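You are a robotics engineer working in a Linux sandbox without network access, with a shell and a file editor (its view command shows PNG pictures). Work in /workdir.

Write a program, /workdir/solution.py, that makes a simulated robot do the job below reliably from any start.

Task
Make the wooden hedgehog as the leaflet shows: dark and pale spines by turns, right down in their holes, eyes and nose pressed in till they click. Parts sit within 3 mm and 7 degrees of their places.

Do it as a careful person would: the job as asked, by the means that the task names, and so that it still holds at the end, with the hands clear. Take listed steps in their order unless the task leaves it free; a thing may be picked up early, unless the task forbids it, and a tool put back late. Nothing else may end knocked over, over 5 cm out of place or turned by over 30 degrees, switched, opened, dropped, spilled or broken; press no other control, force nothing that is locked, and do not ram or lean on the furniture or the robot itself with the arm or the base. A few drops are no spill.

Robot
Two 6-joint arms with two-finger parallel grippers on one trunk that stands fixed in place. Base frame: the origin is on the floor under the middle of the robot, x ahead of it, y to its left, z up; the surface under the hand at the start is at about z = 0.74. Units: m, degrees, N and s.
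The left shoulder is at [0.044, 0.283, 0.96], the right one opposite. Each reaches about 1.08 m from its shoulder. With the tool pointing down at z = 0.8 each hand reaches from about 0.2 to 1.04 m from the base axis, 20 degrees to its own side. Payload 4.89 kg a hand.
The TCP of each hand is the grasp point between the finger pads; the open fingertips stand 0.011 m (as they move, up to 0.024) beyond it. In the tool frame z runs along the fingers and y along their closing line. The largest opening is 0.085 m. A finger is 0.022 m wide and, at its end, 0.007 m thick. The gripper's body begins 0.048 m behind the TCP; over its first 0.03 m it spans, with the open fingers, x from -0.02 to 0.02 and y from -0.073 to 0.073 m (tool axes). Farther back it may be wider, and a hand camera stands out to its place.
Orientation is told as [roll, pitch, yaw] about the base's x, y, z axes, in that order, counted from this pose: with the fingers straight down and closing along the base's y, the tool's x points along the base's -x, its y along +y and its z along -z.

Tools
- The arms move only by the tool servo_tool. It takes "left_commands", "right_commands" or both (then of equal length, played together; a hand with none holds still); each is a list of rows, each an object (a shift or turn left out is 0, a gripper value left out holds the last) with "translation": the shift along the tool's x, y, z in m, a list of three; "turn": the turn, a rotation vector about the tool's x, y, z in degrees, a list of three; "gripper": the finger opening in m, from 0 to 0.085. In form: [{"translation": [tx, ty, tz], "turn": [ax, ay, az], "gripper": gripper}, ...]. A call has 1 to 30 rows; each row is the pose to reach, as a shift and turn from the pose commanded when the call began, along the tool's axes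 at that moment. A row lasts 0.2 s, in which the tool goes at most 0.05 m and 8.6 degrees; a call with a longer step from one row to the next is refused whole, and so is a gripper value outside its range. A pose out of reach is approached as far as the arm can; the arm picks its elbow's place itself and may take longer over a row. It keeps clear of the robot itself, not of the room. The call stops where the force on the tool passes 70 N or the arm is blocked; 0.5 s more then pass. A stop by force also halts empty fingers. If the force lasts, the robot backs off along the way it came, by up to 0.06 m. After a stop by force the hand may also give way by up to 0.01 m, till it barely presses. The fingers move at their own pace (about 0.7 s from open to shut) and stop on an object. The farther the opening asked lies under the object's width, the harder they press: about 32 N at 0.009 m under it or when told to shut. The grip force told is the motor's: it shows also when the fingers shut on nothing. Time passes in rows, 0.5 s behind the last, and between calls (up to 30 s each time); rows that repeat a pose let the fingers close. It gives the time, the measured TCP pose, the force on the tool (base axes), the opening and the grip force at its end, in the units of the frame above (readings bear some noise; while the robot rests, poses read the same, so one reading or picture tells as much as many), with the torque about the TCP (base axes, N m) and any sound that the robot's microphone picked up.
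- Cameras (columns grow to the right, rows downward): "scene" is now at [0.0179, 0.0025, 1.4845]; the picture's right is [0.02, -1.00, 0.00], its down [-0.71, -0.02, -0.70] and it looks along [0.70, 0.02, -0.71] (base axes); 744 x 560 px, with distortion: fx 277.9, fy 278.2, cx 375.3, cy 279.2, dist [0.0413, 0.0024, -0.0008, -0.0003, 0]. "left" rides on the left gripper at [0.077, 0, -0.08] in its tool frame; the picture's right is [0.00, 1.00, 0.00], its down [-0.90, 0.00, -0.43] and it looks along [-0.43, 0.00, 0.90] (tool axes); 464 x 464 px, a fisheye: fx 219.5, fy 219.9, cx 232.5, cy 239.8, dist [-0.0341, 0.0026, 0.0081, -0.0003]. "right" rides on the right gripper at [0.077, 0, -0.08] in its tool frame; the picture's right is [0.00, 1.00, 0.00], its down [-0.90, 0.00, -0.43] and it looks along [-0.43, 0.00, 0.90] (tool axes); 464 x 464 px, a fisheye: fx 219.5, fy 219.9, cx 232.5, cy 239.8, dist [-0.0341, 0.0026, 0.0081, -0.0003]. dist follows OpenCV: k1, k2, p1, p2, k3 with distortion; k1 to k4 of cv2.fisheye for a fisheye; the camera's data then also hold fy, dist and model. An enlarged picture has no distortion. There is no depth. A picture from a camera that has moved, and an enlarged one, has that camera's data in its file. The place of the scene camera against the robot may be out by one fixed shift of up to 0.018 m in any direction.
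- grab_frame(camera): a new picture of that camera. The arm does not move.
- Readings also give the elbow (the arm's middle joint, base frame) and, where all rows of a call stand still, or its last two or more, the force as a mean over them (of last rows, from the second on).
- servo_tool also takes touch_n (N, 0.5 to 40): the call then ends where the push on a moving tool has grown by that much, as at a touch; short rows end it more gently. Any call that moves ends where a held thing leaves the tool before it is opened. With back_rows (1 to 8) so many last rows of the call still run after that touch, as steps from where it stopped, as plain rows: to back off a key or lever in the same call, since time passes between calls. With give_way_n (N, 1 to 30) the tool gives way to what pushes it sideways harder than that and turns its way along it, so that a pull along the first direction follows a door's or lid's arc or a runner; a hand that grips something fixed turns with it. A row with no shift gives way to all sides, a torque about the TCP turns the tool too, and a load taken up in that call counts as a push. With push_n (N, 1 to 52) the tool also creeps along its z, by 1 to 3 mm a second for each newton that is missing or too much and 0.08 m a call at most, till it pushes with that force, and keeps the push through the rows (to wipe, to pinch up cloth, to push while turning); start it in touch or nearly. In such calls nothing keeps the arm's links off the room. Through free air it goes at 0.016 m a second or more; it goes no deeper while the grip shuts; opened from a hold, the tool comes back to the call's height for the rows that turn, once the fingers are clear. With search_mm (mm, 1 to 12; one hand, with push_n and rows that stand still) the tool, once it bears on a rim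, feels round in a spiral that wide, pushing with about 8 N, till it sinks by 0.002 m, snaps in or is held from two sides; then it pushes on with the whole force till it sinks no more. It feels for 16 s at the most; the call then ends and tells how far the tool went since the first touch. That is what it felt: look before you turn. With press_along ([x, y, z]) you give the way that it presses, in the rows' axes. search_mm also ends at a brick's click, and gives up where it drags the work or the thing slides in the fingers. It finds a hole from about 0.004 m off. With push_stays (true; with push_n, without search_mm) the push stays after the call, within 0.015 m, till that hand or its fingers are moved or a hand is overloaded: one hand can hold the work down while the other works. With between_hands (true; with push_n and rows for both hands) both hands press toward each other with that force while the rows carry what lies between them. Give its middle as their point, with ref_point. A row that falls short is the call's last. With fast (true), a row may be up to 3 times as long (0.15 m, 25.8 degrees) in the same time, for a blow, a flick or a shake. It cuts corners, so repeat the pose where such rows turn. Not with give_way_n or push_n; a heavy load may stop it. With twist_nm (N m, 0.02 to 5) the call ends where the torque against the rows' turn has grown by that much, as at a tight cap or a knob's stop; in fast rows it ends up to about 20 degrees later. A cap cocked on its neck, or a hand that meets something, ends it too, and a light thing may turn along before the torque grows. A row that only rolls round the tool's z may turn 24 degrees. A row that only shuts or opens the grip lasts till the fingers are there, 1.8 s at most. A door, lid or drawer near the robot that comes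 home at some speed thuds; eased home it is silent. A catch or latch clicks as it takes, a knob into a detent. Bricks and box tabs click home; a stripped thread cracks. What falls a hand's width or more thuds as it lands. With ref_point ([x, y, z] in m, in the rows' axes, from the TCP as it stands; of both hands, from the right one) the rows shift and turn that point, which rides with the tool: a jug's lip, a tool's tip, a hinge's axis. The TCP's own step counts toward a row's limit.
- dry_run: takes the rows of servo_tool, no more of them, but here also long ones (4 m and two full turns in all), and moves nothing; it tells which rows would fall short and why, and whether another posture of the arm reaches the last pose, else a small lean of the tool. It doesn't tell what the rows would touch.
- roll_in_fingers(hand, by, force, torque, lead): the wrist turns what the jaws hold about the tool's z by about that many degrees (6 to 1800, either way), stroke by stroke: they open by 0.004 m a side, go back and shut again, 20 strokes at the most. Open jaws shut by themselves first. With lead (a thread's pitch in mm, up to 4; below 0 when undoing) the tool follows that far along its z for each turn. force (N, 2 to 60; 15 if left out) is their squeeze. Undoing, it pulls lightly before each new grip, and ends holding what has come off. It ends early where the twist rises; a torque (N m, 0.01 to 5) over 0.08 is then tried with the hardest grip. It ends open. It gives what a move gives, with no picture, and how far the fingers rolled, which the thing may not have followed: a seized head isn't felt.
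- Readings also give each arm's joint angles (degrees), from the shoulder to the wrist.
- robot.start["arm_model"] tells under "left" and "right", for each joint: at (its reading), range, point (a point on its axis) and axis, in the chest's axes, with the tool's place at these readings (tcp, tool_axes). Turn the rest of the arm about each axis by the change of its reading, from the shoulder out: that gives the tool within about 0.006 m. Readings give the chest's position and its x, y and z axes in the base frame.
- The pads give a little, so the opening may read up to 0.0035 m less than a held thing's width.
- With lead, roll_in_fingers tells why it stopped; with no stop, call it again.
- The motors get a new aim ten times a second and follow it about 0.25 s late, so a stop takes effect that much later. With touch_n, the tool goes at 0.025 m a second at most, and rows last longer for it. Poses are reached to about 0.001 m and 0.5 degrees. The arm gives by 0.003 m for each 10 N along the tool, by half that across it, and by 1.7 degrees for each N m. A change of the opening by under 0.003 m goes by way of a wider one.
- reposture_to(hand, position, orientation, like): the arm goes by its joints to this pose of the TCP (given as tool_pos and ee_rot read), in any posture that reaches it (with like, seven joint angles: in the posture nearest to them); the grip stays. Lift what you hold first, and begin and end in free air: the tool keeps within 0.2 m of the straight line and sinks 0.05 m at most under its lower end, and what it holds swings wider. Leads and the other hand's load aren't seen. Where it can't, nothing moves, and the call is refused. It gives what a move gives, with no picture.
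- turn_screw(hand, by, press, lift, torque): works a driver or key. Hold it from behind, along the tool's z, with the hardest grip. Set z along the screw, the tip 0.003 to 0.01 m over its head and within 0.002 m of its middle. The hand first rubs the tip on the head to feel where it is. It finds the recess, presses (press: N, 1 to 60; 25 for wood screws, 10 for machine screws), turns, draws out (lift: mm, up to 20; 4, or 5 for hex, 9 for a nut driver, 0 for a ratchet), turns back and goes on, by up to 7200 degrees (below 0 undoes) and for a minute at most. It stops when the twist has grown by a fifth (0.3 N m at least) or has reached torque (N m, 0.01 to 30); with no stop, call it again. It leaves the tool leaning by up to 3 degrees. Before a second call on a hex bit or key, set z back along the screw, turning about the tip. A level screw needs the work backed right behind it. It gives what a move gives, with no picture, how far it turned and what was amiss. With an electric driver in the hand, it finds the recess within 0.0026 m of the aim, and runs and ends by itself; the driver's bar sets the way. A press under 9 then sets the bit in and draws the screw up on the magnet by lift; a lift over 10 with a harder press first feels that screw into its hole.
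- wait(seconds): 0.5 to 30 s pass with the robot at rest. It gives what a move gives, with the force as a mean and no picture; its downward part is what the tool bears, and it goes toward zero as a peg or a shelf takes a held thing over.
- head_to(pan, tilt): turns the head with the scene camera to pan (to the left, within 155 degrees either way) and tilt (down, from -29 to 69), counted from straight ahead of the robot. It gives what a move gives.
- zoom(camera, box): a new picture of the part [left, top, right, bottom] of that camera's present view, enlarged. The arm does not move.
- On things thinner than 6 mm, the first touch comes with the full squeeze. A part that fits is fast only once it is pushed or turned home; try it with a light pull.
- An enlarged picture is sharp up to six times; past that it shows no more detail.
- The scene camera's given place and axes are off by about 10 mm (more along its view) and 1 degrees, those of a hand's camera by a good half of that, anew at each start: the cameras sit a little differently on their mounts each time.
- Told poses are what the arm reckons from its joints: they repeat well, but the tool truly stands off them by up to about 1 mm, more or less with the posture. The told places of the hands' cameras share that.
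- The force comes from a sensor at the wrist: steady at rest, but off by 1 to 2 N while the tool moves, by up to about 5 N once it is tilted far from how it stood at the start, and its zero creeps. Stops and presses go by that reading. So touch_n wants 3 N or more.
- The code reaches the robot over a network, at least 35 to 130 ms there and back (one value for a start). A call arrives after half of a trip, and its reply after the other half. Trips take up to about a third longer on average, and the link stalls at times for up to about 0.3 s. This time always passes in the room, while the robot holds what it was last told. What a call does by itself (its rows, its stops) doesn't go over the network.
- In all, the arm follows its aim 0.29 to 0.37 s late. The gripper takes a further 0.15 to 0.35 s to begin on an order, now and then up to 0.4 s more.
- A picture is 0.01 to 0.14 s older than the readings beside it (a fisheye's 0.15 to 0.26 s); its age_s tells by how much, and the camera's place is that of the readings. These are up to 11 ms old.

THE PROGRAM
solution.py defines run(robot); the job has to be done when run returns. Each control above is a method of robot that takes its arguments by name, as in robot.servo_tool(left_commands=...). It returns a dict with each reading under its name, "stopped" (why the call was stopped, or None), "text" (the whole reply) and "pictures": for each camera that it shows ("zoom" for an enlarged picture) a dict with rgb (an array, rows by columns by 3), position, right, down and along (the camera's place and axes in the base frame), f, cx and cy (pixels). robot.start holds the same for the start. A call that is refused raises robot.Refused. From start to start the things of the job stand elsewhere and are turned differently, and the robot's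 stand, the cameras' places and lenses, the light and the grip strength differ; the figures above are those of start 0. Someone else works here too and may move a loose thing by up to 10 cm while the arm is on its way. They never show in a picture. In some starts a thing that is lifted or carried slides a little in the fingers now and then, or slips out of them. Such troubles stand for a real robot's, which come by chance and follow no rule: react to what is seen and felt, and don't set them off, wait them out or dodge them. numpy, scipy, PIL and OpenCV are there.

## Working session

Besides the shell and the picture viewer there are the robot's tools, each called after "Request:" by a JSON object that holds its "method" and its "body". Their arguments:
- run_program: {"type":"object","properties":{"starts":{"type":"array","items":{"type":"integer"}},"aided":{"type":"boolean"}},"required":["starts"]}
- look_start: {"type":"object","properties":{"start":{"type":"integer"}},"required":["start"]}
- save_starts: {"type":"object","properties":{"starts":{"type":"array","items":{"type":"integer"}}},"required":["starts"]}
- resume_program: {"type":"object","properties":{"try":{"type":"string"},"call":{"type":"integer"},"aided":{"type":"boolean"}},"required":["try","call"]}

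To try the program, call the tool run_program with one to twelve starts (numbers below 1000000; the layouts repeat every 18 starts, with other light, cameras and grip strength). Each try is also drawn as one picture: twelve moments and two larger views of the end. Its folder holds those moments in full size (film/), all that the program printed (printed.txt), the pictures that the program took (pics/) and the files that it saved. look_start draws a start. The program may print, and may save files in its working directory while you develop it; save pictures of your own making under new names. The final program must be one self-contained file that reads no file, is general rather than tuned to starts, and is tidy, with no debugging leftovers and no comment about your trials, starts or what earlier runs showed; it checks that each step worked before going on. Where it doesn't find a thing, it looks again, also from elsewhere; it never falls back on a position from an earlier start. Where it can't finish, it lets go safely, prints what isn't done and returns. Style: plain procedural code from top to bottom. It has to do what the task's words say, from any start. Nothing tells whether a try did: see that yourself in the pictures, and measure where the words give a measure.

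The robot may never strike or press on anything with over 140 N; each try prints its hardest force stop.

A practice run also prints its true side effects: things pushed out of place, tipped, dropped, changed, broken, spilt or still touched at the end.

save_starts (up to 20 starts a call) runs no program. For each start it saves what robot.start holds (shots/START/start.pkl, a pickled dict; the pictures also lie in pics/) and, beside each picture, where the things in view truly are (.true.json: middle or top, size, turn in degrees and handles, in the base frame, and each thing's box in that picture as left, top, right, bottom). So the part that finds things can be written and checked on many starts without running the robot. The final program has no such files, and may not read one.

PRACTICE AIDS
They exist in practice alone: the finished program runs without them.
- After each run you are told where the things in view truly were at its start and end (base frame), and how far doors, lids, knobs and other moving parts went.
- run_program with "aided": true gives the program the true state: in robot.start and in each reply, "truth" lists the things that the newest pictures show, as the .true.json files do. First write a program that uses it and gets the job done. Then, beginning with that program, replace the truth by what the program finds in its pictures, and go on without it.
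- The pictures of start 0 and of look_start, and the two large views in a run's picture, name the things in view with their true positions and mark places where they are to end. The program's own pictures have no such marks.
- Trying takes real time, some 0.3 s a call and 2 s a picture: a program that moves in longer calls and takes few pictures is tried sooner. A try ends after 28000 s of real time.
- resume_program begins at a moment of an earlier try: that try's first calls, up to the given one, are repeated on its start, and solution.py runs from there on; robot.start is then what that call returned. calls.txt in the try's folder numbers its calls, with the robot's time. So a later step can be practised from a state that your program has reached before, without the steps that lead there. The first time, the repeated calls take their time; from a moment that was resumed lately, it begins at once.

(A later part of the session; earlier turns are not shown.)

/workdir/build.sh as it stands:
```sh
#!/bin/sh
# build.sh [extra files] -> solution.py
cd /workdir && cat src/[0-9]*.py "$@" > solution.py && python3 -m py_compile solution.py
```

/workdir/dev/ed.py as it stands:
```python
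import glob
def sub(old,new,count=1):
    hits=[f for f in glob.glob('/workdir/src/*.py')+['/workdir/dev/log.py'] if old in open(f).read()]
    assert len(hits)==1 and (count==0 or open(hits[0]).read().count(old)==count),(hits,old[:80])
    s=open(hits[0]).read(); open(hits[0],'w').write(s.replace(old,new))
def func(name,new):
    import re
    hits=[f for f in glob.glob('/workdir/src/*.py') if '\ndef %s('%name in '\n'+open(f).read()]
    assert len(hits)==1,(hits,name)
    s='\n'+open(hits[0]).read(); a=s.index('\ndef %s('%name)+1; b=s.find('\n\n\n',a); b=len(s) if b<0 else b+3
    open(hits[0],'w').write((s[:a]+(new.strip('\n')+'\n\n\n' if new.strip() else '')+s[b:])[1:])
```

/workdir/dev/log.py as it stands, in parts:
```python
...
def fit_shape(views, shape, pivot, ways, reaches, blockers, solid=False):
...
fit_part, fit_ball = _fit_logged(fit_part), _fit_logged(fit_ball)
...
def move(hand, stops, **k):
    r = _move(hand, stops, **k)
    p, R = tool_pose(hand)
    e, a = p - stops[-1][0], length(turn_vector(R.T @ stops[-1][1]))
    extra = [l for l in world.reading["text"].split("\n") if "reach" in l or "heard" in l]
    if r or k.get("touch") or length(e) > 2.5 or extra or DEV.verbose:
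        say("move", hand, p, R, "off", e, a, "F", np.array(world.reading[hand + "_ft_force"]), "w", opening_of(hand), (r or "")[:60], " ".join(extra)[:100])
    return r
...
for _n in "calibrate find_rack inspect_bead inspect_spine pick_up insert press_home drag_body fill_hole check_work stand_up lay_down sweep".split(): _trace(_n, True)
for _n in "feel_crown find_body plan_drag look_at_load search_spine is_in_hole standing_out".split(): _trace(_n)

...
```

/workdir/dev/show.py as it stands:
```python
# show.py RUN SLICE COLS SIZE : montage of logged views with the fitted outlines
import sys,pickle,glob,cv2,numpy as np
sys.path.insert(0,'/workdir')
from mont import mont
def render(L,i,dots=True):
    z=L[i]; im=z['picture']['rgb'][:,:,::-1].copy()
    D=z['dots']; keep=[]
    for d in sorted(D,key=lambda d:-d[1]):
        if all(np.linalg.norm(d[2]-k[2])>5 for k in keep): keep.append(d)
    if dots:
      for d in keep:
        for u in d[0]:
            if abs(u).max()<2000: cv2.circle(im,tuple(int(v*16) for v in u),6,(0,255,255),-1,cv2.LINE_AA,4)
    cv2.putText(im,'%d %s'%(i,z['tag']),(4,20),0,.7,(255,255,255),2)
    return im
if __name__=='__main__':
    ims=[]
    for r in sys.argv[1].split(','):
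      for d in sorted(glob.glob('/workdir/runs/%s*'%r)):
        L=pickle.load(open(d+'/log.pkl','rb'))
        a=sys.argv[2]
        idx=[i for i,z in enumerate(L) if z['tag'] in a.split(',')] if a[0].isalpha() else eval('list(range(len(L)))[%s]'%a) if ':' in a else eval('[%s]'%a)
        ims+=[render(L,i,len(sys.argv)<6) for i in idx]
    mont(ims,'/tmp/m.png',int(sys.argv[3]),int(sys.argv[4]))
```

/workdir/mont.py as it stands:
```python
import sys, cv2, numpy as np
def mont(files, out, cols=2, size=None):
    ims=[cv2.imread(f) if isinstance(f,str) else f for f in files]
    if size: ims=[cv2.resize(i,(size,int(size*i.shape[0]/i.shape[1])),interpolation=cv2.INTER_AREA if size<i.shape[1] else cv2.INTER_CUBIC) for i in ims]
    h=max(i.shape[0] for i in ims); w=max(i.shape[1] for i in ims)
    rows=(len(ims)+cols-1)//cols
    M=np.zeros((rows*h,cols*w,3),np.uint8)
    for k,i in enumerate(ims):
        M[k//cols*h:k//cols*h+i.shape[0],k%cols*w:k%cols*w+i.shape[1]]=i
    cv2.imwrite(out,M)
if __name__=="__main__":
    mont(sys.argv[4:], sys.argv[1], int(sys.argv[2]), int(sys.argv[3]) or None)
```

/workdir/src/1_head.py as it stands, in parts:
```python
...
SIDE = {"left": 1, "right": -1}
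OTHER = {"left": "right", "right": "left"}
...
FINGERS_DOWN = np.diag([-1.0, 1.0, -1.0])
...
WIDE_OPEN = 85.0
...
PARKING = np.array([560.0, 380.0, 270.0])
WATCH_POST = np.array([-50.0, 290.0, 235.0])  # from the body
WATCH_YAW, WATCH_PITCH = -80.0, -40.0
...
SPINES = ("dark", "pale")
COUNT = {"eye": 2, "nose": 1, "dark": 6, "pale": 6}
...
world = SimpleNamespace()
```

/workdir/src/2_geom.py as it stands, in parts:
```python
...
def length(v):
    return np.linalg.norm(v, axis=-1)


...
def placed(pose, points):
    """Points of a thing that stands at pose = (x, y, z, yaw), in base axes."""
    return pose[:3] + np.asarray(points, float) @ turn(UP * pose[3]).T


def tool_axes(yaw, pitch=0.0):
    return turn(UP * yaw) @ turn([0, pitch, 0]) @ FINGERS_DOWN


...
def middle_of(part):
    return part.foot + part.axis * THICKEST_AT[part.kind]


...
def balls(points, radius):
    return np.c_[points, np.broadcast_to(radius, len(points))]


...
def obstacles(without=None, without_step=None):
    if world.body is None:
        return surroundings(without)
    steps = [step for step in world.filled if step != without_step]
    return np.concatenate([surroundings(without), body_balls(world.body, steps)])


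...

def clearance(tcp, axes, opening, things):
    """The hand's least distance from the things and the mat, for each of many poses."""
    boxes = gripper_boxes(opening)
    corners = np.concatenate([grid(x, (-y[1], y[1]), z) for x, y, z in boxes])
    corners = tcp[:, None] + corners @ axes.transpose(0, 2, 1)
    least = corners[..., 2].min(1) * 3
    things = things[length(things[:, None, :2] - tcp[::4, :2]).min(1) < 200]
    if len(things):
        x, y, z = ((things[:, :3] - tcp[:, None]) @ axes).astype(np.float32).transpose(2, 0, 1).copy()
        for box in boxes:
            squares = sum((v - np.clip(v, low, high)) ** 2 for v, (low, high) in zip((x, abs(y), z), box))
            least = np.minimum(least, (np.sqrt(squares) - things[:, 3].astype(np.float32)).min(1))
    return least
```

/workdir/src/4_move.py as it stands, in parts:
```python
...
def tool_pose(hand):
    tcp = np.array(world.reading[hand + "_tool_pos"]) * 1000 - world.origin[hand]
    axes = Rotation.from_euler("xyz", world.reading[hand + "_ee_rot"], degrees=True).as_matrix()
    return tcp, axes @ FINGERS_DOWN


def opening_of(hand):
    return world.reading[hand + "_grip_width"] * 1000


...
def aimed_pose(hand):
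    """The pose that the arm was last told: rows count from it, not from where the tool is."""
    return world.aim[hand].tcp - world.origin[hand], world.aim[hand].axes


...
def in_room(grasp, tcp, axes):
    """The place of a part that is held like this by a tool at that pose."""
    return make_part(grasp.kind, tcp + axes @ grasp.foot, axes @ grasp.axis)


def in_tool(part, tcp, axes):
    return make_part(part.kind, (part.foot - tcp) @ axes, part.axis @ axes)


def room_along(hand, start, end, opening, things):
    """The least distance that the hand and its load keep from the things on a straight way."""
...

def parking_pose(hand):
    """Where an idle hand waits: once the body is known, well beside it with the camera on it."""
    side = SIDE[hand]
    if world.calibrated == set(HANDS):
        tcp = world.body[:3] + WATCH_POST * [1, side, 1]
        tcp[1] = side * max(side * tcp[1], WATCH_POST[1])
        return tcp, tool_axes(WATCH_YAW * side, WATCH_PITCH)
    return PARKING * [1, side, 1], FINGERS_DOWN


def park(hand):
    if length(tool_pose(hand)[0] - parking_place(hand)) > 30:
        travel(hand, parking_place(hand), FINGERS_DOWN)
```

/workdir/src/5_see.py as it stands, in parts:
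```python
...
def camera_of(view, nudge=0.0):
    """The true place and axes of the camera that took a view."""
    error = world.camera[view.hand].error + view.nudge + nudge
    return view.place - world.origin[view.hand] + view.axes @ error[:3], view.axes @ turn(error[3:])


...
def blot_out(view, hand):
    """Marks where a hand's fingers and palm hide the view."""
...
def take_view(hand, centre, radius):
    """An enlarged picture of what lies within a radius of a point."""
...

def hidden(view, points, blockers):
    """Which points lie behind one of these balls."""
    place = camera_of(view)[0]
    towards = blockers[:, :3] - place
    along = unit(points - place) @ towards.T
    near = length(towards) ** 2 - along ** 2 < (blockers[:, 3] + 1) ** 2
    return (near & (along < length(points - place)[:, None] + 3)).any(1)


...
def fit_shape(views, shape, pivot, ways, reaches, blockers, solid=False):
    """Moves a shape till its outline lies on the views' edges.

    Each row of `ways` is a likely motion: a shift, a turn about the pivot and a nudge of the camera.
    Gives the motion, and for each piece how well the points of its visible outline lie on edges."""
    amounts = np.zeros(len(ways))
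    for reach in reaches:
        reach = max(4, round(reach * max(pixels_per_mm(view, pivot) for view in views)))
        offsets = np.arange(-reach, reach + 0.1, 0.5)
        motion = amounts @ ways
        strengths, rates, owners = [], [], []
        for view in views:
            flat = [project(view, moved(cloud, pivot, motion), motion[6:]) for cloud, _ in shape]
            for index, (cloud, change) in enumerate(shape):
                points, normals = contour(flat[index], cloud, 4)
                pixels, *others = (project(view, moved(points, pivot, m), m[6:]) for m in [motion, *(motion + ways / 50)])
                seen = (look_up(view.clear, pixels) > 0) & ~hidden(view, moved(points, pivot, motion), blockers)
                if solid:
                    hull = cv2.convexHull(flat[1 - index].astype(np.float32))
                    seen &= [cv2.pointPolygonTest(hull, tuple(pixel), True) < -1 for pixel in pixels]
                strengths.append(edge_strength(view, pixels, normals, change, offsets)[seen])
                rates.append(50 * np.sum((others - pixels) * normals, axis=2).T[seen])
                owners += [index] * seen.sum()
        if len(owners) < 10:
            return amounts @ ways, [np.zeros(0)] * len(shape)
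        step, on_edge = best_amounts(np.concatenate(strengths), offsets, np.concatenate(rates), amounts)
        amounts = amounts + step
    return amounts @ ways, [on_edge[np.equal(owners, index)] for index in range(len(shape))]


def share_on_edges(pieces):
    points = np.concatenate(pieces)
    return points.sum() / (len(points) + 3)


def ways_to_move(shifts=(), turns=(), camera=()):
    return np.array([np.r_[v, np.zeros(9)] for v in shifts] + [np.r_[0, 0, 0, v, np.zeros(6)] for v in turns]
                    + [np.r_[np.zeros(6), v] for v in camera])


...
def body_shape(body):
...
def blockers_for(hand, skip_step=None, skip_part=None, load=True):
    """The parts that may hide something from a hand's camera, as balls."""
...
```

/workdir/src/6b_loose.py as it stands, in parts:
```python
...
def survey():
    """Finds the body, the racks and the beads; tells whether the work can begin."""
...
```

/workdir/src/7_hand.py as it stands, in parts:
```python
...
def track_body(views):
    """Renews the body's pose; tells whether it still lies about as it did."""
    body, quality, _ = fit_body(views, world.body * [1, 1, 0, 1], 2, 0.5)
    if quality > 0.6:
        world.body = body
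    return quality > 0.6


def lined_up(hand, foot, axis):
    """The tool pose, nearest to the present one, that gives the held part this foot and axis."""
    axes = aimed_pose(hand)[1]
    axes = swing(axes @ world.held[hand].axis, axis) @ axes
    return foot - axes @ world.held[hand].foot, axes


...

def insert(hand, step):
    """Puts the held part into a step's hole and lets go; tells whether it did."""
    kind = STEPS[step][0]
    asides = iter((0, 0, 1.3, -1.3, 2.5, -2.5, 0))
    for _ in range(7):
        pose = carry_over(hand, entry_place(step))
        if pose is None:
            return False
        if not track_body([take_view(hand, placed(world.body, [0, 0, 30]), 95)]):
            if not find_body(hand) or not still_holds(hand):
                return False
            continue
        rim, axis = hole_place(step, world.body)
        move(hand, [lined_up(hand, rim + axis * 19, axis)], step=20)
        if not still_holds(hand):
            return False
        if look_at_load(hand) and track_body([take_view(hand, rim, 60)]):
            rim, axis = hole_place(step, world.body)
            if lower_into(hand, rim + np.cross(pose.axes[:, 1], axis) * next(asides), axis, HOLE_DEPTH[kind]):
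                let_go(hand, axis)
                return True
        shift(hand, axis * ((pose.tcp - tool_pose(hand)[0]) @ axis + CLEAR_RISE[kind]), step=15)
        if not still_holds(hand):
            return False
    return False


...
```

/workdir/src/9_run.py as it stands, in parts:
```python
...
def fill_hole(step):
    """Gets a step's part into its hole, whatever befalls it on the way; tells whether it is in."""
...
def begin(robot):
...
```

```bash
cd /workdir && cat > /tmp/e.py <<'EOF'
exec(open('/workdir/dev/ed.py').read())
func('parking_pose','')
func('park','')
func('travel','''
def go_over(hand, tcp, axes, opening=None):
    """Goes to a pose over whatever is in the way."""
    here, here_axes = aimed_pose(hand)
    things = obstacles()
    widest = max(opening_of(hand), opening or 0)
    for height in np.arange(min(here[2], tcp[2], 250), 270, 15):
        way = [(np.r_[here[:2], max(here[2], height)], here_axes), (np.r_[tcp[:2], max(tcp[2], height)], axes)]
        if room_along(hand, *way, widest, things) > 12:
            break
    return move(hand, way + [(tcp, axes)], opening=opening)


def parking_pose(hand):
    return PARKING * [1, SIDE[hand], 1], FINGERS_DOWN


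def watching_pose(hand):
    """A pose well beside the body, with the hand's camera turned to it."""
    return world.body[:3] + WATCH_POST * [1, SIDE[hand], 1], tool_axes(WATCH_YAW * SIDE[hand], WATCH_PITCH)


def is_at(hand, pose):
    return length(tool_pose(hand)[0] - pose[0]) < 30


def wait_at(hand, pose):
    if not is_at(hand, pose):
        go_over(hand, *pose, opening=WIDE_OPEN)


def travel(hand, tcp, axes, opening=None):
    """Goes to a pose, after the other hand has made way: to watch if there is room, else to park."""
    other = OTHER[hand]
    pose = parking_pose(other)
    if len(world.calibrated) == 2:
        post, post_axes = watching_pose(other)
        watcher = balls(post - np.arange(30, 400, 50)[:, None] * post_axes[:, 2], 65)
        if SIDE[other] * (post - tcp)[1] > 150 and clearance(tcp[None], axes[None], WIDE_OPEN, watcher, 999)[0] > 20:
            pose = post, post_axes
    wait_at(other, pose)
    return go_over(hand, tcp, axes, opening)
''')
sub('def clearance(tcp, axes, opening, things):','def clearance(tcp, axes, opening, things, within=200):')
sub('.min(1) < 200]','.min(1) < within]')
sub('        park(hand)\n','        wait_at(hand, parking_pose(hand))\n')
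func('look_at_load','''
def side_views(hand, point):
    """The watching hand's view of a point over the body, set true by how it sees the body."""
    other = OTHER[hand]
    if not is_at(other, watching_pose(other)):
        return []
    middle = placed(world.body, [0, 0, 30])
    reference = take_view(other, middle, 90)
    blot_out(reference, hand)
    ways = ways_to_move(camera=np.diag([0.5, 0.5, 1, 0.25, 0.25, 0.15]))
    motion, pieces = fit_shape([reference], body_shape(world.body), middle, ways, (6, 2, 1), blockers_for(hand))
    if share_on_edges(pieces) < 0.55:
        return []
    view = take_view(other, point, 30)
    view.nudge = motion[6:]
    blot_out(view, hand)
    return [view]


def look_at_load(hand, from_the_side=False):
    """Measures how the part lies in the fingers now; tells whether it could be made out."""
    tcp, axes = tool_pose(hand)
    part = in_room(world.held[hand], tcp, axes)
    x, y, z = axes.T
    if part.kind in SPINES:
        views = [take_view(hand, part.foot + part.axis * 44, 40)]
        ways = ways_to_move([x * 1.0, y * 0.5, part.axis * 2.5], [np.cross(y, part.axis) * 2.5, y * 2.5])
    else:
        views = [take_view(hand, middle_of(part), 18)]
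        ways = ways_to_move([x * 0.7, y * 0.5, z * 0.7], [np.cross(y, part.axis) * 3, y * 4])
    found, tenon, head = fit_part(views, part, ways, 4, np.zeros((0, 4)))
    if from_the_side:
        views += side_views(hand, found.foot)
        found, tenon, head = fit_part(views, found, ways, 3, blockers_for(hand, load=False))
    if max(tenon, head) > 0.4:
        world.held[hand] = in_tool(found, tcp, axes)
    return max(tenon, head) > 0.4
''')
sub('if look_at_load(hand) and track_body([take_view(hand, rim, 60)]):','if track_body([take_view(hand, rim, 60)]) and look_at_load(hand, from_the_side=True):')
sub('move(hand, [lined_up(hand, rim + axis * 19, axis)], step=20)','move(hand, [lined_up(hand, rim + axis * looking_height(hand, rim, axis), axis)], step=20)')
sub('''def insert(hand, step):''','''def looking_height(hand, rim, axis):
    """The least height over a hole at which no spine hides the held part's foot from the other hand."""
    tcp, axes = tool_pose(OTHER[hand])
    camera = tcp + axes @ world.camera[OTHER[hand]].place
    spines = blockers_for(hand, load=False) + [0, 0, 0, 2]
    for height in (19, 28, 37, 46):
        if not hidden(camera, (rim + axis * (height + 4))[None], spines)[0]:
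            break
    return height


def insert(hand, step):''')
sub('''def hidden(view, points, blockers):
    """Which points lie behind one of these balls."""
    place = camera_of(view)[0]
''','''def hidden(place, points, blockers):
    """Which points lie behind one of these balls, seen from a place."""
''')
sub('~hidden(view, moved','~hidden(camera_of(view)[0], moved')
EOF
python3 /tmp/e.py; cat > /tmp/r1.py <<'EOF'
def run(robot):
    begin(robot)
    COUNT["eye"] = COUNT["nose"] = 0
    survey()
    for step in range(3, 15):
        if fill_hole(step): world.filled.append(step)
EOF
./build.sh /tmp/r1.py dev/log.py
```

```text
(no output)
```

Request:
{"method": "run_program", "body": {"starts": [4,10], "aided": true}}

```text
start 4: the program ran to its end; ended at 409 s after 247 calls; force stops 0; side effects: none; picture: runs/019_start4/film.png
truly, at the start (base frame, m): hedgehog body middle [0.722, 0.009, 0.77], turned 173.0 degrees; walnut spine middle [0.74, 0.195, 0.782], turned -90.0 degrees; maple spine middle [0.74, -0.175, 0.782], turned -90.0 degrees; walnut spine middle [0.74, 0.155, 0.782], turned -90.0 degrees; maple spine middle [0.74, -0.215, 0.782], turned -90.0 degrees; walnut spine middle [0.782, 0.195, 0.782], turned -90.0 degrees; maple spine middle [0.782, -0.175, 0.782], turned -90.0 degrees; walnut spine middle [0.782, 0.155, 0.782], turned -90.0 degrees; maple spine middle [0.782, -0.215, 0.782], turned -90.0 degrees; walnut spine middle [0.824, 0.195, 0.782], turned -90.0 degrees; maple spine middle [0.824, -0.175, 0.782], turned -90.0 degrees; walnut spine middle [0.824, 0.155, 0.782], turned -90.0 degrees; maple spine middle [0.824, -0.215, 0.782], turned -90.0 degrees; glass eye middle [0.614, 0.242, 0.75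], turned -117.0 degrees; glass eye middle [0.648, 0.147, 0.75], turned 165.0 degrees; glass nose middle [0.647, -0.138, 0.752], turned 144.0 degrees
truly, at the end (base frame, m): hedgehog body middle [0.723, 0.009, 0.77], turned 172.0 degrees; walnut spine middle [0.726, -0.021, 0.813], turned -123.0 degrees; maple spine middle [0.697, -0.022, 0.815], turned -78.0 degrees; walnut spine middle [0.734, 0.037, 0.813], turned -152.0 degrees; maple spine middle [0.731, 0.008, 0.819], turned -122.0 degrees; walnut spine middle [0.701, 0.012, 0.823], turned -51.0 degrees; maple spine middle [0.671, 0.016, 0.819], turned -112.0 degrees; walnut spine middle [0.67, -0.016, 0.812], turned -42.0 degrees; maple spine middle [0.706, 0.046, 0.815], turned -173.0 degrees; walnut spine middle [0.679, 0.048, 0.812], turned -103.0 degrees; maple spine middle [0.654, 0.045, 0.802], turned -156.0 degrees; walnut spine middle [0.647, 0.019, 0.807], turned -83.0 degrees; maple spine middle [0.646, -0.007, 0.802], turned -84.0 degrees; glass eye middle [0.614, 0.242, 0.75], turned -117.0 degrees; glass eye middle [0.648, 0.147, 0.75], turned 165.0 degrees; glass nose middle [0.647, -0.138, 0.752], turned 144.0 degrees
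END filled 12 views 99 robot 409s real 617s

start 10: the program ran to its end; ended at 456 s after 287 calls; force stops 0; side effects: none; picture: runs/019_start10/film.png
truly, at the start (base frame, m): hedgehog body middle [0.716, -0.021, 0.77], turned -100.0 degrees; walnut spine middle [0.74, 0.195, 0.782], turned -90.0 degrees; maple spine middle [0.74, -0.175, 0.782], turned -90.0 degrees; walnut spine middle [0.74, 0.155, 0.782], turned -90.0 degrees; maple spine middle [0.74, -0.215, 0.782], turned -90.0 degrees; walnut spine middle [0.782, 0.195, 0.782], turned -90.0 degrees; maple spine middle [0.782, -0.175, 0.782], turned -90.0 degrees; walnut spine middle [0.782, 0.155, 0.782], turned -90.0 degrees; maple spine middle [0.782, -0.215, 0.782], turned -90.0 degrees; walnut spine middle [0.824, 0.195, 0.782], turned -90.0 degrees; maple spine middle [0.824, -0.175, 0.782], turned -90.0 degrees; walnut spine middle [0.824, 0.155, 0.782], turned -90.0 degrees; maple spine middle [0.824, -0.215, 0.782], turned -90.0 degrees; glass eye middle [0.629, 0.183, 0.75], turned -177.0 degrees; glass eye middle [0.7, 0.123, 0.745], turned 7.0 degrees; glass nose middle [0.623, -0.148, 0.752], turned -138.0 degrees
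truly, at the end (base frame, m): hedgehog body middle [0.717, -0.019, 0.77], turned -100.0 degrees; walnut spine middle [0.747, -0.017, 0.813], turned -78.0 degrees; maple spine middle [0.747, -0.046, 0.815], turned -166.0 degrees; walnut spine middle [0.689, -0.007, 0.813], turned -87.0 degrees; maple spine middle [0.718, -0.01, 0.819], turned -119.0 degrees; walnut spine middle [0.714, -0.04, 0.823], turned -126.0 degrees; maple spine middle [0.708, -0.069, 0.819], turned -43.0 degrees; walnut spine middle [0.741, -0.073, 0.812], turned -4.0 degrees; maple spine middle [0.68, -0.034, 0.815], turned -85.0 degrees; walnut spine middle [0.677, -0.062, 0.812], turned -15.0 degrees; maple spine middle [0.731, -0.096, 0.802], turned -179.0 degrees; walnut spine middle [0.705, -0.094, 0.807], turned -149.0 degrees; maple spine middle [0.679, -0.087, 0.802], turned -68.0 degrees; glass eye middle [0.629, 0.183, 0.75], turned -177.0 degrees; glass eye middle [0.7, 0.123, 0.745], turned 7.0 degrees; glass nose middle [0.623, -0.148, 0.752], turned -138.0 degrees
END filled 12 views 119 robot 456s real 679s
```

```bash
cd /workdir && cat > dev/ins.py <<'EOF'
import re,sys,glob,numpy as np
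from scipy.spatial.transform import Rotation
V=lambda s:np.array([float(x) for x in s.split()])
f=lambda v:' '.join('%4.1f'%x for x in v)
for r in sorted(glob.glob('/workdir/runs/%s*/log.txt'%sys.argv[1])):
    print(r.split('/')[-2])
    for seg in open(r).read().split('>insert')[1:]:
        seg=seg.split('insert ->')[0]; head=seg.split('\n')[0].split()
        if len(sys.argv)>2 and seg.count('look_at_load')==1: continue
        tries=seg.split('look_at_load')
        for a,b in zip(tries,tries[1:]):
            fits=re.findall(r'fit_part \((\S+)\) .*?\]\[.*?\],([\d.]+),([\d.]+)\) by \[(.*?)\](?: ERR \[(.*?)\] tilt (\S+))?',a)
            m=re.search(r'move \w+ \[.*?\] R\[(.*?)\] off \[(.*?)\] \S+ F \[(.*?)\] w (\S+)',b)
            if not m: print(head[0][0],head[1],'no descent',fits); continue
            R=Rotation.from_euler('xyz',V(m[1]),degrees=True).as_matrix()@np.diag([-1,1,-1]); p=fits[-1]
            print(head[0][0],'%2s'%head[1],p[0],p[1],p[2],'by',f(V(fits[0][3])@R),'|',f(V(p[3])@R),*(('err',f(V(p[4])@R),p[5]) if p[4] else ()),'F',f(V(m[3])@R),m[4][:4])
EOF
python3 dev/ins.py 019; python3 dev/show.py 019_start10 side_views 10 190
```

```text
019_start10
r  3 v18,v20 0.87 0.95 by  0.1  0.3 -0.9 | -0.3  0.1  0.8 err -1.5 -0.3  0.0 12/11 F  0.4  1.3  0.3 11.5
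l  4 v25,v27 0.91 0.93 by -0.6  0.3  0.9 |  0.2 -0.0 -0.5 err  1.0 -0.1  0.3 17/17 F -1.7  0.2 -1.5 11.9
l  5 v32,v34 0.93 0.94 by -0.6  1.0  1.4 |  0.3 -0.1 -0.8 err  0.3 -0.3  0.2 18/18 F  0.7  1.4 -1.4 11.5
l  6 v39,v41 0.86 0.91 by -0.8 -0.4  0.9 | -0.1 -0.0  0.2 err -1.3 -1.1  0.9 2/1 F  0.1 -0.6 -3.2 11.5
r  7 v46,v48 0.92 0.87 by  0.8  1.1 -0.8 | -0.2  0.1  0.4 err -1.5  0.2 -0.3 16/15 F -0.5  0.1 -0.5 11.5
r  8 v53,v55 0.83 0.93 by  0.3 -0.1 -0.2 |  0.1 -0.0 -0.1 err -1.0 -0.6 -0.5 15/16 F  2.9 -0.3 -9.0 11.9
r  8 v58,v60 0.83 0.92 by  0.7 -0.2  0.2 | -0.2  0.1  0.2 err -1.0 -1.0 -0.3 15/16 F  2.7  0.3 -8.8 11.9
r  8 v63,v65 0.82 0.94 by  0.2  0.0 -0.3 |  0.1  0.0 -0.1 err -0.8 -1.3  0.0 16/16 F  2.1  0.8 -10.1 11.9
r  8 v68,v70 0.85 0.92 by  0.6 -0.3  0.2 | -0.1  0.0  0.1 err -1.6 -0.8  0.2 15/16 F -0.7 -0.7 -0.5 11.9
r  9 v75,v77 0.94 0.90 by  0.8 -0.3 -0.5 | -0.1 -0.0  0.0 err -0.6 -1.2 -0.6 15/15 F  0.7 -1.0 -0.2 11.5
r 10 v82,v84 0.93 0.95 by  0.2 -0.9 -0.3 |  0.0 -0.1 -0.0 err -0.7 -1.4 -0.3 21/22 F  2.0 -0.5 -2.4 11.9
l 11 v89,v91 0.94 0.93 by -0.8  0.7  1.3 |  0.3  0.0 -0.3 err -0.1  0.9  0.4 20/21 F -2.3  1.2 -1.3 11.9
l 12 v96,v98 0.92 0.97 by -0.6  0.1  1.1 |  0.5 -0.1 -0.7 err -0.4 -0.4  0.0 29/28 F  1.5  0.6 -0.0 11.5
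r 13 v103,v105 0.89 0.86 by  0.7  1.7 -0.8 | -0.5  0.2  1.0 err -1.8  1.0 -0.1 32/30 F -0.8 -0.3 -1.6 11.9
r 14 v110,v112 0.93 0.95 by -0.1 -0.2 -0.4 | -0.2  0.0  0.5 err -2.0 -0.7  0.2 30/31 F  2.0 -1.3 -7.1 11.5
r 14 v115,v117 0.88 0.96 by  0.4  0.2  0.0 |  0.1 -0.0  0.1 err -1.8 -0.6  0.7 31/32 F -0.5 -1.9 -0.2 11.5
019_start4
r  3 v18,v20 0.95 0.92 by -0.1  0.1 -0.9 | -0.6  0.1  1.2 err -0.9 -0.7 -0.3 13/12 F  0.2  0.8 -0.8 12.2
l  4 v25,v27 0.93 0.96 by -0.5 -0.1  0.4 | -0.3  0.1  0.5 err -0.5 -0.7  0.6 19/18 F -0.9 -0.9  0.4 11.5
l  5 v32,v34 0.87 0.97 by -0.4 -0.8  0.7 | -0.1  0.1  0.3 err -0.5 -0.7  0.7 19/19 F -0.5 -0.3 -0.2 11.5
l  6 v39,v41 0.95 0.96 by -0.4  0.2  0.5 | -0.1  0.0 -0.1 err -0.9 -0.2  0.3 1/2 F -0.4  0.1 -0.5 11.5
r  7 v46,v48 0.92 0.92 by  0.1 -0.3 -0.4 | -0.3  0.2  0.3 err -0.8 -1.0  0.4 17/18 F  0.1 -1.3 -0.0 12.2
r  8 v53,v55 0.93 0.96 by -0.1  0.8 -1.1 | -0.2  0.1  0.9 err -1.7  0.2 -0.2 14/15 F  1.3 -0.0  0.0 12.2
r  9 v60,v62 0.94 0.96 by -0.7  0.1 -0.1 | -0.4  0.1  0.9 err -1.6 -0.4  0.9 16/17 F  0.5  0.0  0.1 11.5
l 10 v67,v69 0.94 0.97 by -0.6  0.4  0.3 | -0.1  0.0  0.6 err -0.5 -0.3  0.6 20/22 F  0.6  0.8 -0.7 11.5
l 11 v74,v76 0.88 0.97 by -0.2 -0.5  0.5 |  0.1 -0.0 -0.4 err -0.3 -0.7  0.2 20/21 F -0.1 -1.0 -0.2 12.2
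l 12 v81,v83 0.86 0.94 by -0.6 -0.6  1.0 |  0.1 -0.0 -0.2 err  0.1  0.2  0.2 26/27 F  0.2  0.0 -1.6 11.5
r 13 v88,v90 0.87 0.90 by -0.0  0.0  0.6 | -0.0 -0.0  0.1 err -0.2 -1.5  0.4 30/30 F  0.8 -0.6 -0.3 12.2
r 14 v95,v97 0.93 0.97 by -0.0  0.7  0.4 | -0.4  0.1  0.8 err -1.1  0.5  0.5 30/31 F  1.5 -0.7 -0.7 11.5
```

```bash
cd /workdir && ls && wc -l src/* && cat build.sh && cat src/1_head.py src/2_geom.py
```

```text
__pycache__
build.sh
dev
lm.py
mont.py
pics
runs
shots
solution.py
src
start0
   97 src/1_head.py
  207 src/2_geom.py
  165 src/3_plan.py
  143 src/4_move.py
  322 src/5_see.py
  164 src/6a_find.py
  239 src/6b_loose.py
  281 src/7_hand.py
  123 src/8_body.py
   85 src/9_run.py
 1826 total
#!/bin/sh
# build.sh [extra files] -> solution.py
cd /workdir && cat src/[0-9]*.py "$@" > solution.py && python3 -m py_compile solution.py
"""Builds the wooden hedgehog: eyes, nose, then the spines row by row from the front.

Lengths are in mm and angles in degrees. Places are in base axes, with z counted from the mat.
A part's place is its foot (the end that goes into a hole) and its axis (from the foot outward).
"""
import heapq
from itertools import chain, product
from types import SimpleNamespace

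import cv2
import numpy as np
from scipy.ndimage import gaussian_filter1d
from scipy.optimize import least_squares
from scipy.spatial.transform import Rotation

# ---------------------------------------------------------------- the robot

HANDS = ("left", "right")
SIDE = {"left": 1, "right": -1}
OTHER = {"left": "right", "right": "left"}
UP = np.array([0.0, 0.0, 1.0])
FINGERS_DOWN = np.diag([-1.0, 1.0, -1.0])
TABLE_HEIGHT = 740.0
ARM_ROOT = np.array([60.0, 420.0, 220.0])
ARM_LENGTH, ARM_OFFSET, WRIST_OFFSET, HAND_LENGTH = 817.0, 134.0, 100.0, 241.7
FINGERTIP = 24.0
FINGER_LINK = 58.0
PALM = [(-20, 20), (-45, 45), (-75, -53)]
WIDE_OPEN = 85.0
PICK_GAP, RELEASE_GAP = 10.0, 4.5  # how much wider than a part the fingers open
PAD_GIVE = 0.1  # mm for each newton on the fingertips
CALIBRATION_VIEWS = [(330, -20, 0, 20), (200, 70, 28, 22), (170, -20, -20, 12), (180, -110, 28, 26)]
CHECKING_VIEWS = [(0, 25), (-65, -22), (0, -22), (65, -22)]
SURVEY_SPOTS = [(780.0, 120.0), (760.0, -20.0), (720.0, 260.0)]
PARKING = np.array([560.0, 380.0, 270.0])
WATCH_POST = np.array([-50.0, 290.0, 235.0])  # from the body
WATCH_YAW, WATCH_PITCH = -80.0, -40.0

# ---------------------------------------------------------------- the kit

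# The body is the hull of two ellipsoids (centre, half axes); its snout points along its -x.
BODY_LUMPS = np.array([[[22.07, 0, 14.11], [59.96, 49.92, 45.41]],
                       [[-67.78, 0, 13.83], [13.41, 13.16, 12.39]]])

CROWN = np.array([22.0, 0.0, 59.3])

# The leaflet's steps: the part, the middle of its hole's rim, the hole's lean back and sideways.
STEPS = [
    ("eye", (-38.38, 12.59, 34.74), 0, 0),
    ("eye", (-38.38, -12.59, 34.74), 0, 0),
    ("nose", (-68.43, 0, 24.01), 0, 0),
    ("pale", (-2.03, 0, 54.78), -12.1, 0),
    ("dark", (-0.92, 22.48, 49.71), -12.1, 14.4),
    ("dark", (-0.92, -22.48, 49.71), -12.1, -14.4),
    ("dark", (20.9, 0, 58.64), 1.5, 0),
    ("pale", (20.69, 25.93, 51.88), 1.5, 15.8),
    ("pale", (20.69, -25.93, 51.88), 1.5, -15.8),
    ("pale", (43.75, 0, 55.4), 14.8, 0),
    ("dark", (42.01, 25.14, 49.12), 14.8, 16.2),
    ("dark", (42.01, -25.14, 49.12), 14.8, -16.2),
    ("dark", (63.52, 0, 45.46), 27.4, 0),
    ("pale", (61.22, 20.41, 41.55), 27.4, 15.5),
    ("pale", (61.22, -20.41, 41.55), 27.4, -15.5),
]

NOSE_STEP = 2

# A spine's radius along its length, from the foot.
SPINE_PROFILE = np.array([(0, 2.9), (1.2, 4), (19, 4), (19.1, 4.8), (20.5, 6), (30, 6),
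                          (35.5, 5.65), (48, 4.5), (60.6, 3.1), (75.6, 1.45), (76.5, 0.8)])
SPINE_LENGTH = 76.5
EDGE_SHADE = 0.1  # a round part's edge shows this much within its true outline
SPINES = ("dark", "pale")
COUNT = {"eye": 2, "nose": 1, "dark": 6, "pale": 6}
STEM_RADIUS = 3.0
RADIUS = {"eye": 6.0, "nose": 8.0, "dark": 6.0, "pale": 6.0}
DARK_RADIUS = {"eye": 5.5, "nose": 7.7}  # a glass bead's very rim mirrors what is behind it
THICKEST_AT = {"eye": 14.0, "nose": 17.0, "dark": 28.0, "pale": 28.0}
HOLE_RADIUS = {"eye": 3.2, "nose": 3.2, "dark": 4.13, "pale": 4.13}
HOLE_DEPTH = {"eye": 7.7, "nose": 7.2, "dark": 13.8, "pale": 13.8}
CLEAR_RISE = {"eye": 35.0, "nose": 35.0, "dark": 82.0, "pale": 82.0}
BEAD_ENTRY = 4.0
REST_GAP = 4.0

RACK_HALF = np.array([85.0, 42.0])
RACK_HEIGHT = 20.0
SLOT_DEPTH = 16.0
RACK_SLOTS = [(x, y, RACK_HEIGHT - SLOT_DEPTH) for x in (-18.5, 23.5, 65.5) for y in (-20.0, 20.0)]
CLUTTER_HEIGHT = 85.0
UNSEEN = 0.35  # how likely a hidden pixel is taken to show what is sought
MAP_PITCH = 4
MAP_XS, MAP_YS = np.arange(480, 1100, MAP_PITCH), np.arange(-560, 560, MAP_PITCH)

# What the program knows at the moment; run() fills it.
world = SimpleNamespace()


# ---------------------------------------------------------------- geometry

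def length(v):
    return np.linalg.norm(v, axis=-1)


def unit(v):
    v = np.asarray(v, float)
    return v / np.maximum(length(v), 1e-9)[..., None]


def turn(vector):
    return Rotation.from_rotvec(np.array(vector, float), degrees=True).as_matrix()


def turn_vector(matrix):
    return Rotation.from_matrix(matrix).as_rotvec(degrees=True)


def angle_between(a, b):
    return np.degrees(np.arctan2(length(np.cross(a, b)), np.sum(a * b, axis=-1)))


def swing(a, b):
    """The smallest turn that takes direction a to direction b."""
    return turn(unit(np.cross(a, b)) * angle_between(a, b)[..., None])


def wrap(angle):
    return (angle + 180) % 360 - 180


def ring(axis, count):
    """Directions all round an axis."""
    first = unit(np.cross(axis, [0, 1, 0] if abs(axis[1]) < 0.9 else [1, 0, 0]))
    angles = np.arange(count)[:, None] * 2 * np.pi / count
    return np.cos(angles) * first + np.sin(angles) * np.cross(axis, first)


def grid(*axes):
    return np.stack(np.meshgrid(*axes, indexing="ij"), -1).reshape(-1, len(axes)).astype(float)


def placed(pose, points):
    """Points of a thing that stands at pose = (x, y, z, yaw), in base axes."""
    return pose[:3] + np.asarray(points, float) @ turn(UP * pose[3]).T


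def tool_axes(yaw, pitch=0.0):
    return turn(UP * yaw) @ turn([0, pitch, 0]) @ FINGERS_DOWN


def wrist_yaw(hand, axes):
    """How far the tool is rolled about its own z, counted within the wrist's range."""
    upright = axes @ FINGERS_DOWN
    yaw = np.degrees(np.arctan2(upright[..., 1, 0] - upright[..., 0, 1],
                                upright[..., 0, 0] + upright[..., 1, 1]))
    return wrap(yaw + 20 * SIDE[hand]) - 20 * SIDE[hand]


def spare_reach(hand, tcp, axes):
    """How much farther the arm could stretch at these poses; below zero where it cannot go."""
    side = SIDE[hand]
    wrist = tcp - axes[..., 2] * HAND_LENGTH - ARM_ROOT * [1, side, 1]
    heading = (np.arctan2(wrist[..., 1], wrist[..., 0])
               + side * np.arcsin(ARM_OFFSET / np.maximum(length(wrist[..., :2]), ARM_OFFSET)))
    across = np.stack([-np.sin(heading), np.cos(heading), 0 * heading], -1)
    link = unit(np.cross(axes[..., 2], across))
    spare = ARM_LENGTH - length(wrist + side * ARM_OFFSET * across - WRIST_OFFSET * link)
    roll = angle_between(link, -axes[..., 0])
    bend = abs(angle_between(across, axes[..., 2]) - 90)
    twist = abs(wrist_yaw(hand, axes) + 20 * side)
    return np.where((roll < 155) & (twist < 150) & (bend < 62), spare, -100.0)


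def hole_place(step, body):
    """The rim's middle and the axis of a step's hole."""
    _, rim, back, sideways = STEPS[step]
    axis = unit([np.tan(np.radians(back)), np.tan(np.radians(sideways)), 1])
    return placed(body, rim), turn(UP * body[3]) @ axis


def make_part(kind, foot, axis):
    return SimpleNamespace(kind=kind, foot=np.array(foot, float), axis=unit(axis))


def middle_of(part):
    return part.foot + part.axis * THICKEST_AT[part.kind]


def part_around(kind, middle, axis):
    return make_part(kind, middle - unit(axis) * THICKEST_AT[kind], axis)


def lying_part(kind, spot, heading):
    """A part as it rests on a level spot, its top toward a level direction."""
    slope = 0 if kind in SPINES else (RADIUS[kind] - STEM_RADIUS) / THICKEST_AT[kind]
    return part_around(kind, spot + UP * RADIUS[kind], heading + UP * slope)


def seated_part(step, body):
    kind = STEPS[step][0]
    rim, axis = hole_place(step, body)
    return make_part(kind, rim - axis * HOLE_DEPTH[kind], axis)


def known_parts():
    return world.parts + [seated_part(step, world.body) for step in world.filled]


def body_extreme(normals):
    """The body's outermost point in each direction, in its own axes."""
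    back, snout = (centre + normals * half ** 2 / length(normals * half)[..., None]
                   for centre, half in BODY_LUMPS)
    return np.where(np.sum((back - snout) * normals, -1, keepdims=True) > 0, back, snout)


def body_skin():
    """Points all over the body's upper side, in its own axes."""
    count = np.arange(260)
    height = (count + 0.5) / len(count)
    flat = np.sqrt(1 - height ** 2)
    dome = np.c_[flat * np.cos(count * 2.4), flat * np.sin(count * 2.4), height]
    points = [BODY_LUMPS[0, 0] + dome * BODY_LUMPS[0, 1], BODY_LUMPS[1, 0] + dome[::9] * BODY_LUMPS[1, 1]]
    arch = np.linspace(0, np.pi, 13)
    normals = np.c_[np.full(13, -0.43), np.cos(arch), np.sin(arch)]
    back, snout = (centre + normals * half ** 2 / length(normals * half)[:, None] for centre, half in BODY_LUMPS)
    points += [back + (snout - back) * share for share in np.linspace(0.1, 0.9, 10)]
    return np.concatenate(points)


def balls(points, radius):
    return np.c_[points, np.broadcast_to(radius, len(points))]


def part_balls(part):
    if part.kind in SPINES:
        stations = np.linspace(4, SPINE_LENGTH - 1.5, 16)
        radii = np.interp(stations, *SPINE_PROFILE.T)
    else:
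        stations = np.array([STEM_RADIUS, THICKEST_AT[part.kind]])
        radii = [STEM_RADIUS, RADIUS[part.kind]]
    return balls(part.foot + stations[:, None] * part.axis, radii)


def rack_balls(rack):
    top = grid(np.linspace(-1, 1, 25), np.linspace(-1, 1, 13), [1]) * [*RACK_HALF - 0.5, RACK_HEIGHT - 1]
    return balls(placed(rack, top), 1.0)


def body_balls(body, steps):
    return np.concatenate([balls(placed(body, body_skin()), 0.5)]
                          + [part_balls(seated_part(step, body)) for step in steps])


def surroundings(without=None):
    """Everything on the mat but the hedgehog, as balls (x, y, z, radius)."""
    return np.concatenate([world.clutter] + [rack_balls(rack) for rack in world.racks.values()]
                          + [part_balls(part) for part in world.parts if part is not without])


def obstacles(without=None, without_step=None):
    if world.body is None:
        return surroundings(without)
    steps = [step for step in world.filled if step != without_step]
    return np.concatenate([surroundings(without), body_balls(world.body, steps)])


def fingertip_at(opening):
    """How far beyond the TCP the fingertips stand; they draw back as they open."""
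    return FINGERTIP - FINGER_LINK + np.sqrt(FINGER_LINK ** 2 - (opening / 2 - 5) ** 2)


def gripper_boxes(opening):
    """The hand as boxes (x, |y| and z ranges in tool axes), for fingers that open this far."""
    half = opening / 2
    tip = fingertip_at(opening)
    return np.array([
        [(-11, 11), (half - 5, half + 7.5), (tip - 38, min(tip + 1, FINGERTIP))],
        [(-7.5, 7.5), (half - 5, half + 14), (tip - 42, tip - 5.5)],
        [(-14, 14), (0, half + 19), (-50, tip - 39)],
        [(-14, 14), (0, half + 35), (-50, tip - 44)],
        [(-19.5, 19.5), (0, half + 15), (-70, tip - 48)],
        [(-14, 14), (0, half + 44), (-70, tip - 54)],
        [(-20, 20), (0, 73), (-100, -45)],
        [(-42, 42), (0, 45), (-150, -85)],
        [(52, 103), (0, 24), (-125, -75)],
        [(-60, -30), (0, 24), (-128, -77)],
        [(-52, 52), (0, 52), (-300, -150)],
    ], np.float32)


def clearance(tcp, axes, opening, things, within=200):
    """The hand's least distance from the things and the mat, for each of many poses."""
    boxes = gripper_boxes(opening)
    corners = np.concatenate([grid(x, (-y[1], y[1]), z) for x, y, z in boxes])
    corners = tcp[:, None] + corners @ axes.transpose(0, 2, 1)
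    least = corners[..., 2].min(1) * 3
    things = things[length(things[:, None, :2] - tcp[::4, :2]).min(1) < within]
    if len(things):
        x, y, z = ((things[:, :3] - tcp[:, None]) @ axes).astype(np.float32).transpose(2, 0, 1).copy()
        for box in boxes:
            squares = sum((v - np.clip(v, low, high)) ** 2 for v, (low, high) in zip((x, abs(y), z), box))
            least = np.minimum(least, (np.sqrt(squares) - things[:, 3].astype(np.float32)).min(1))
    return least
```

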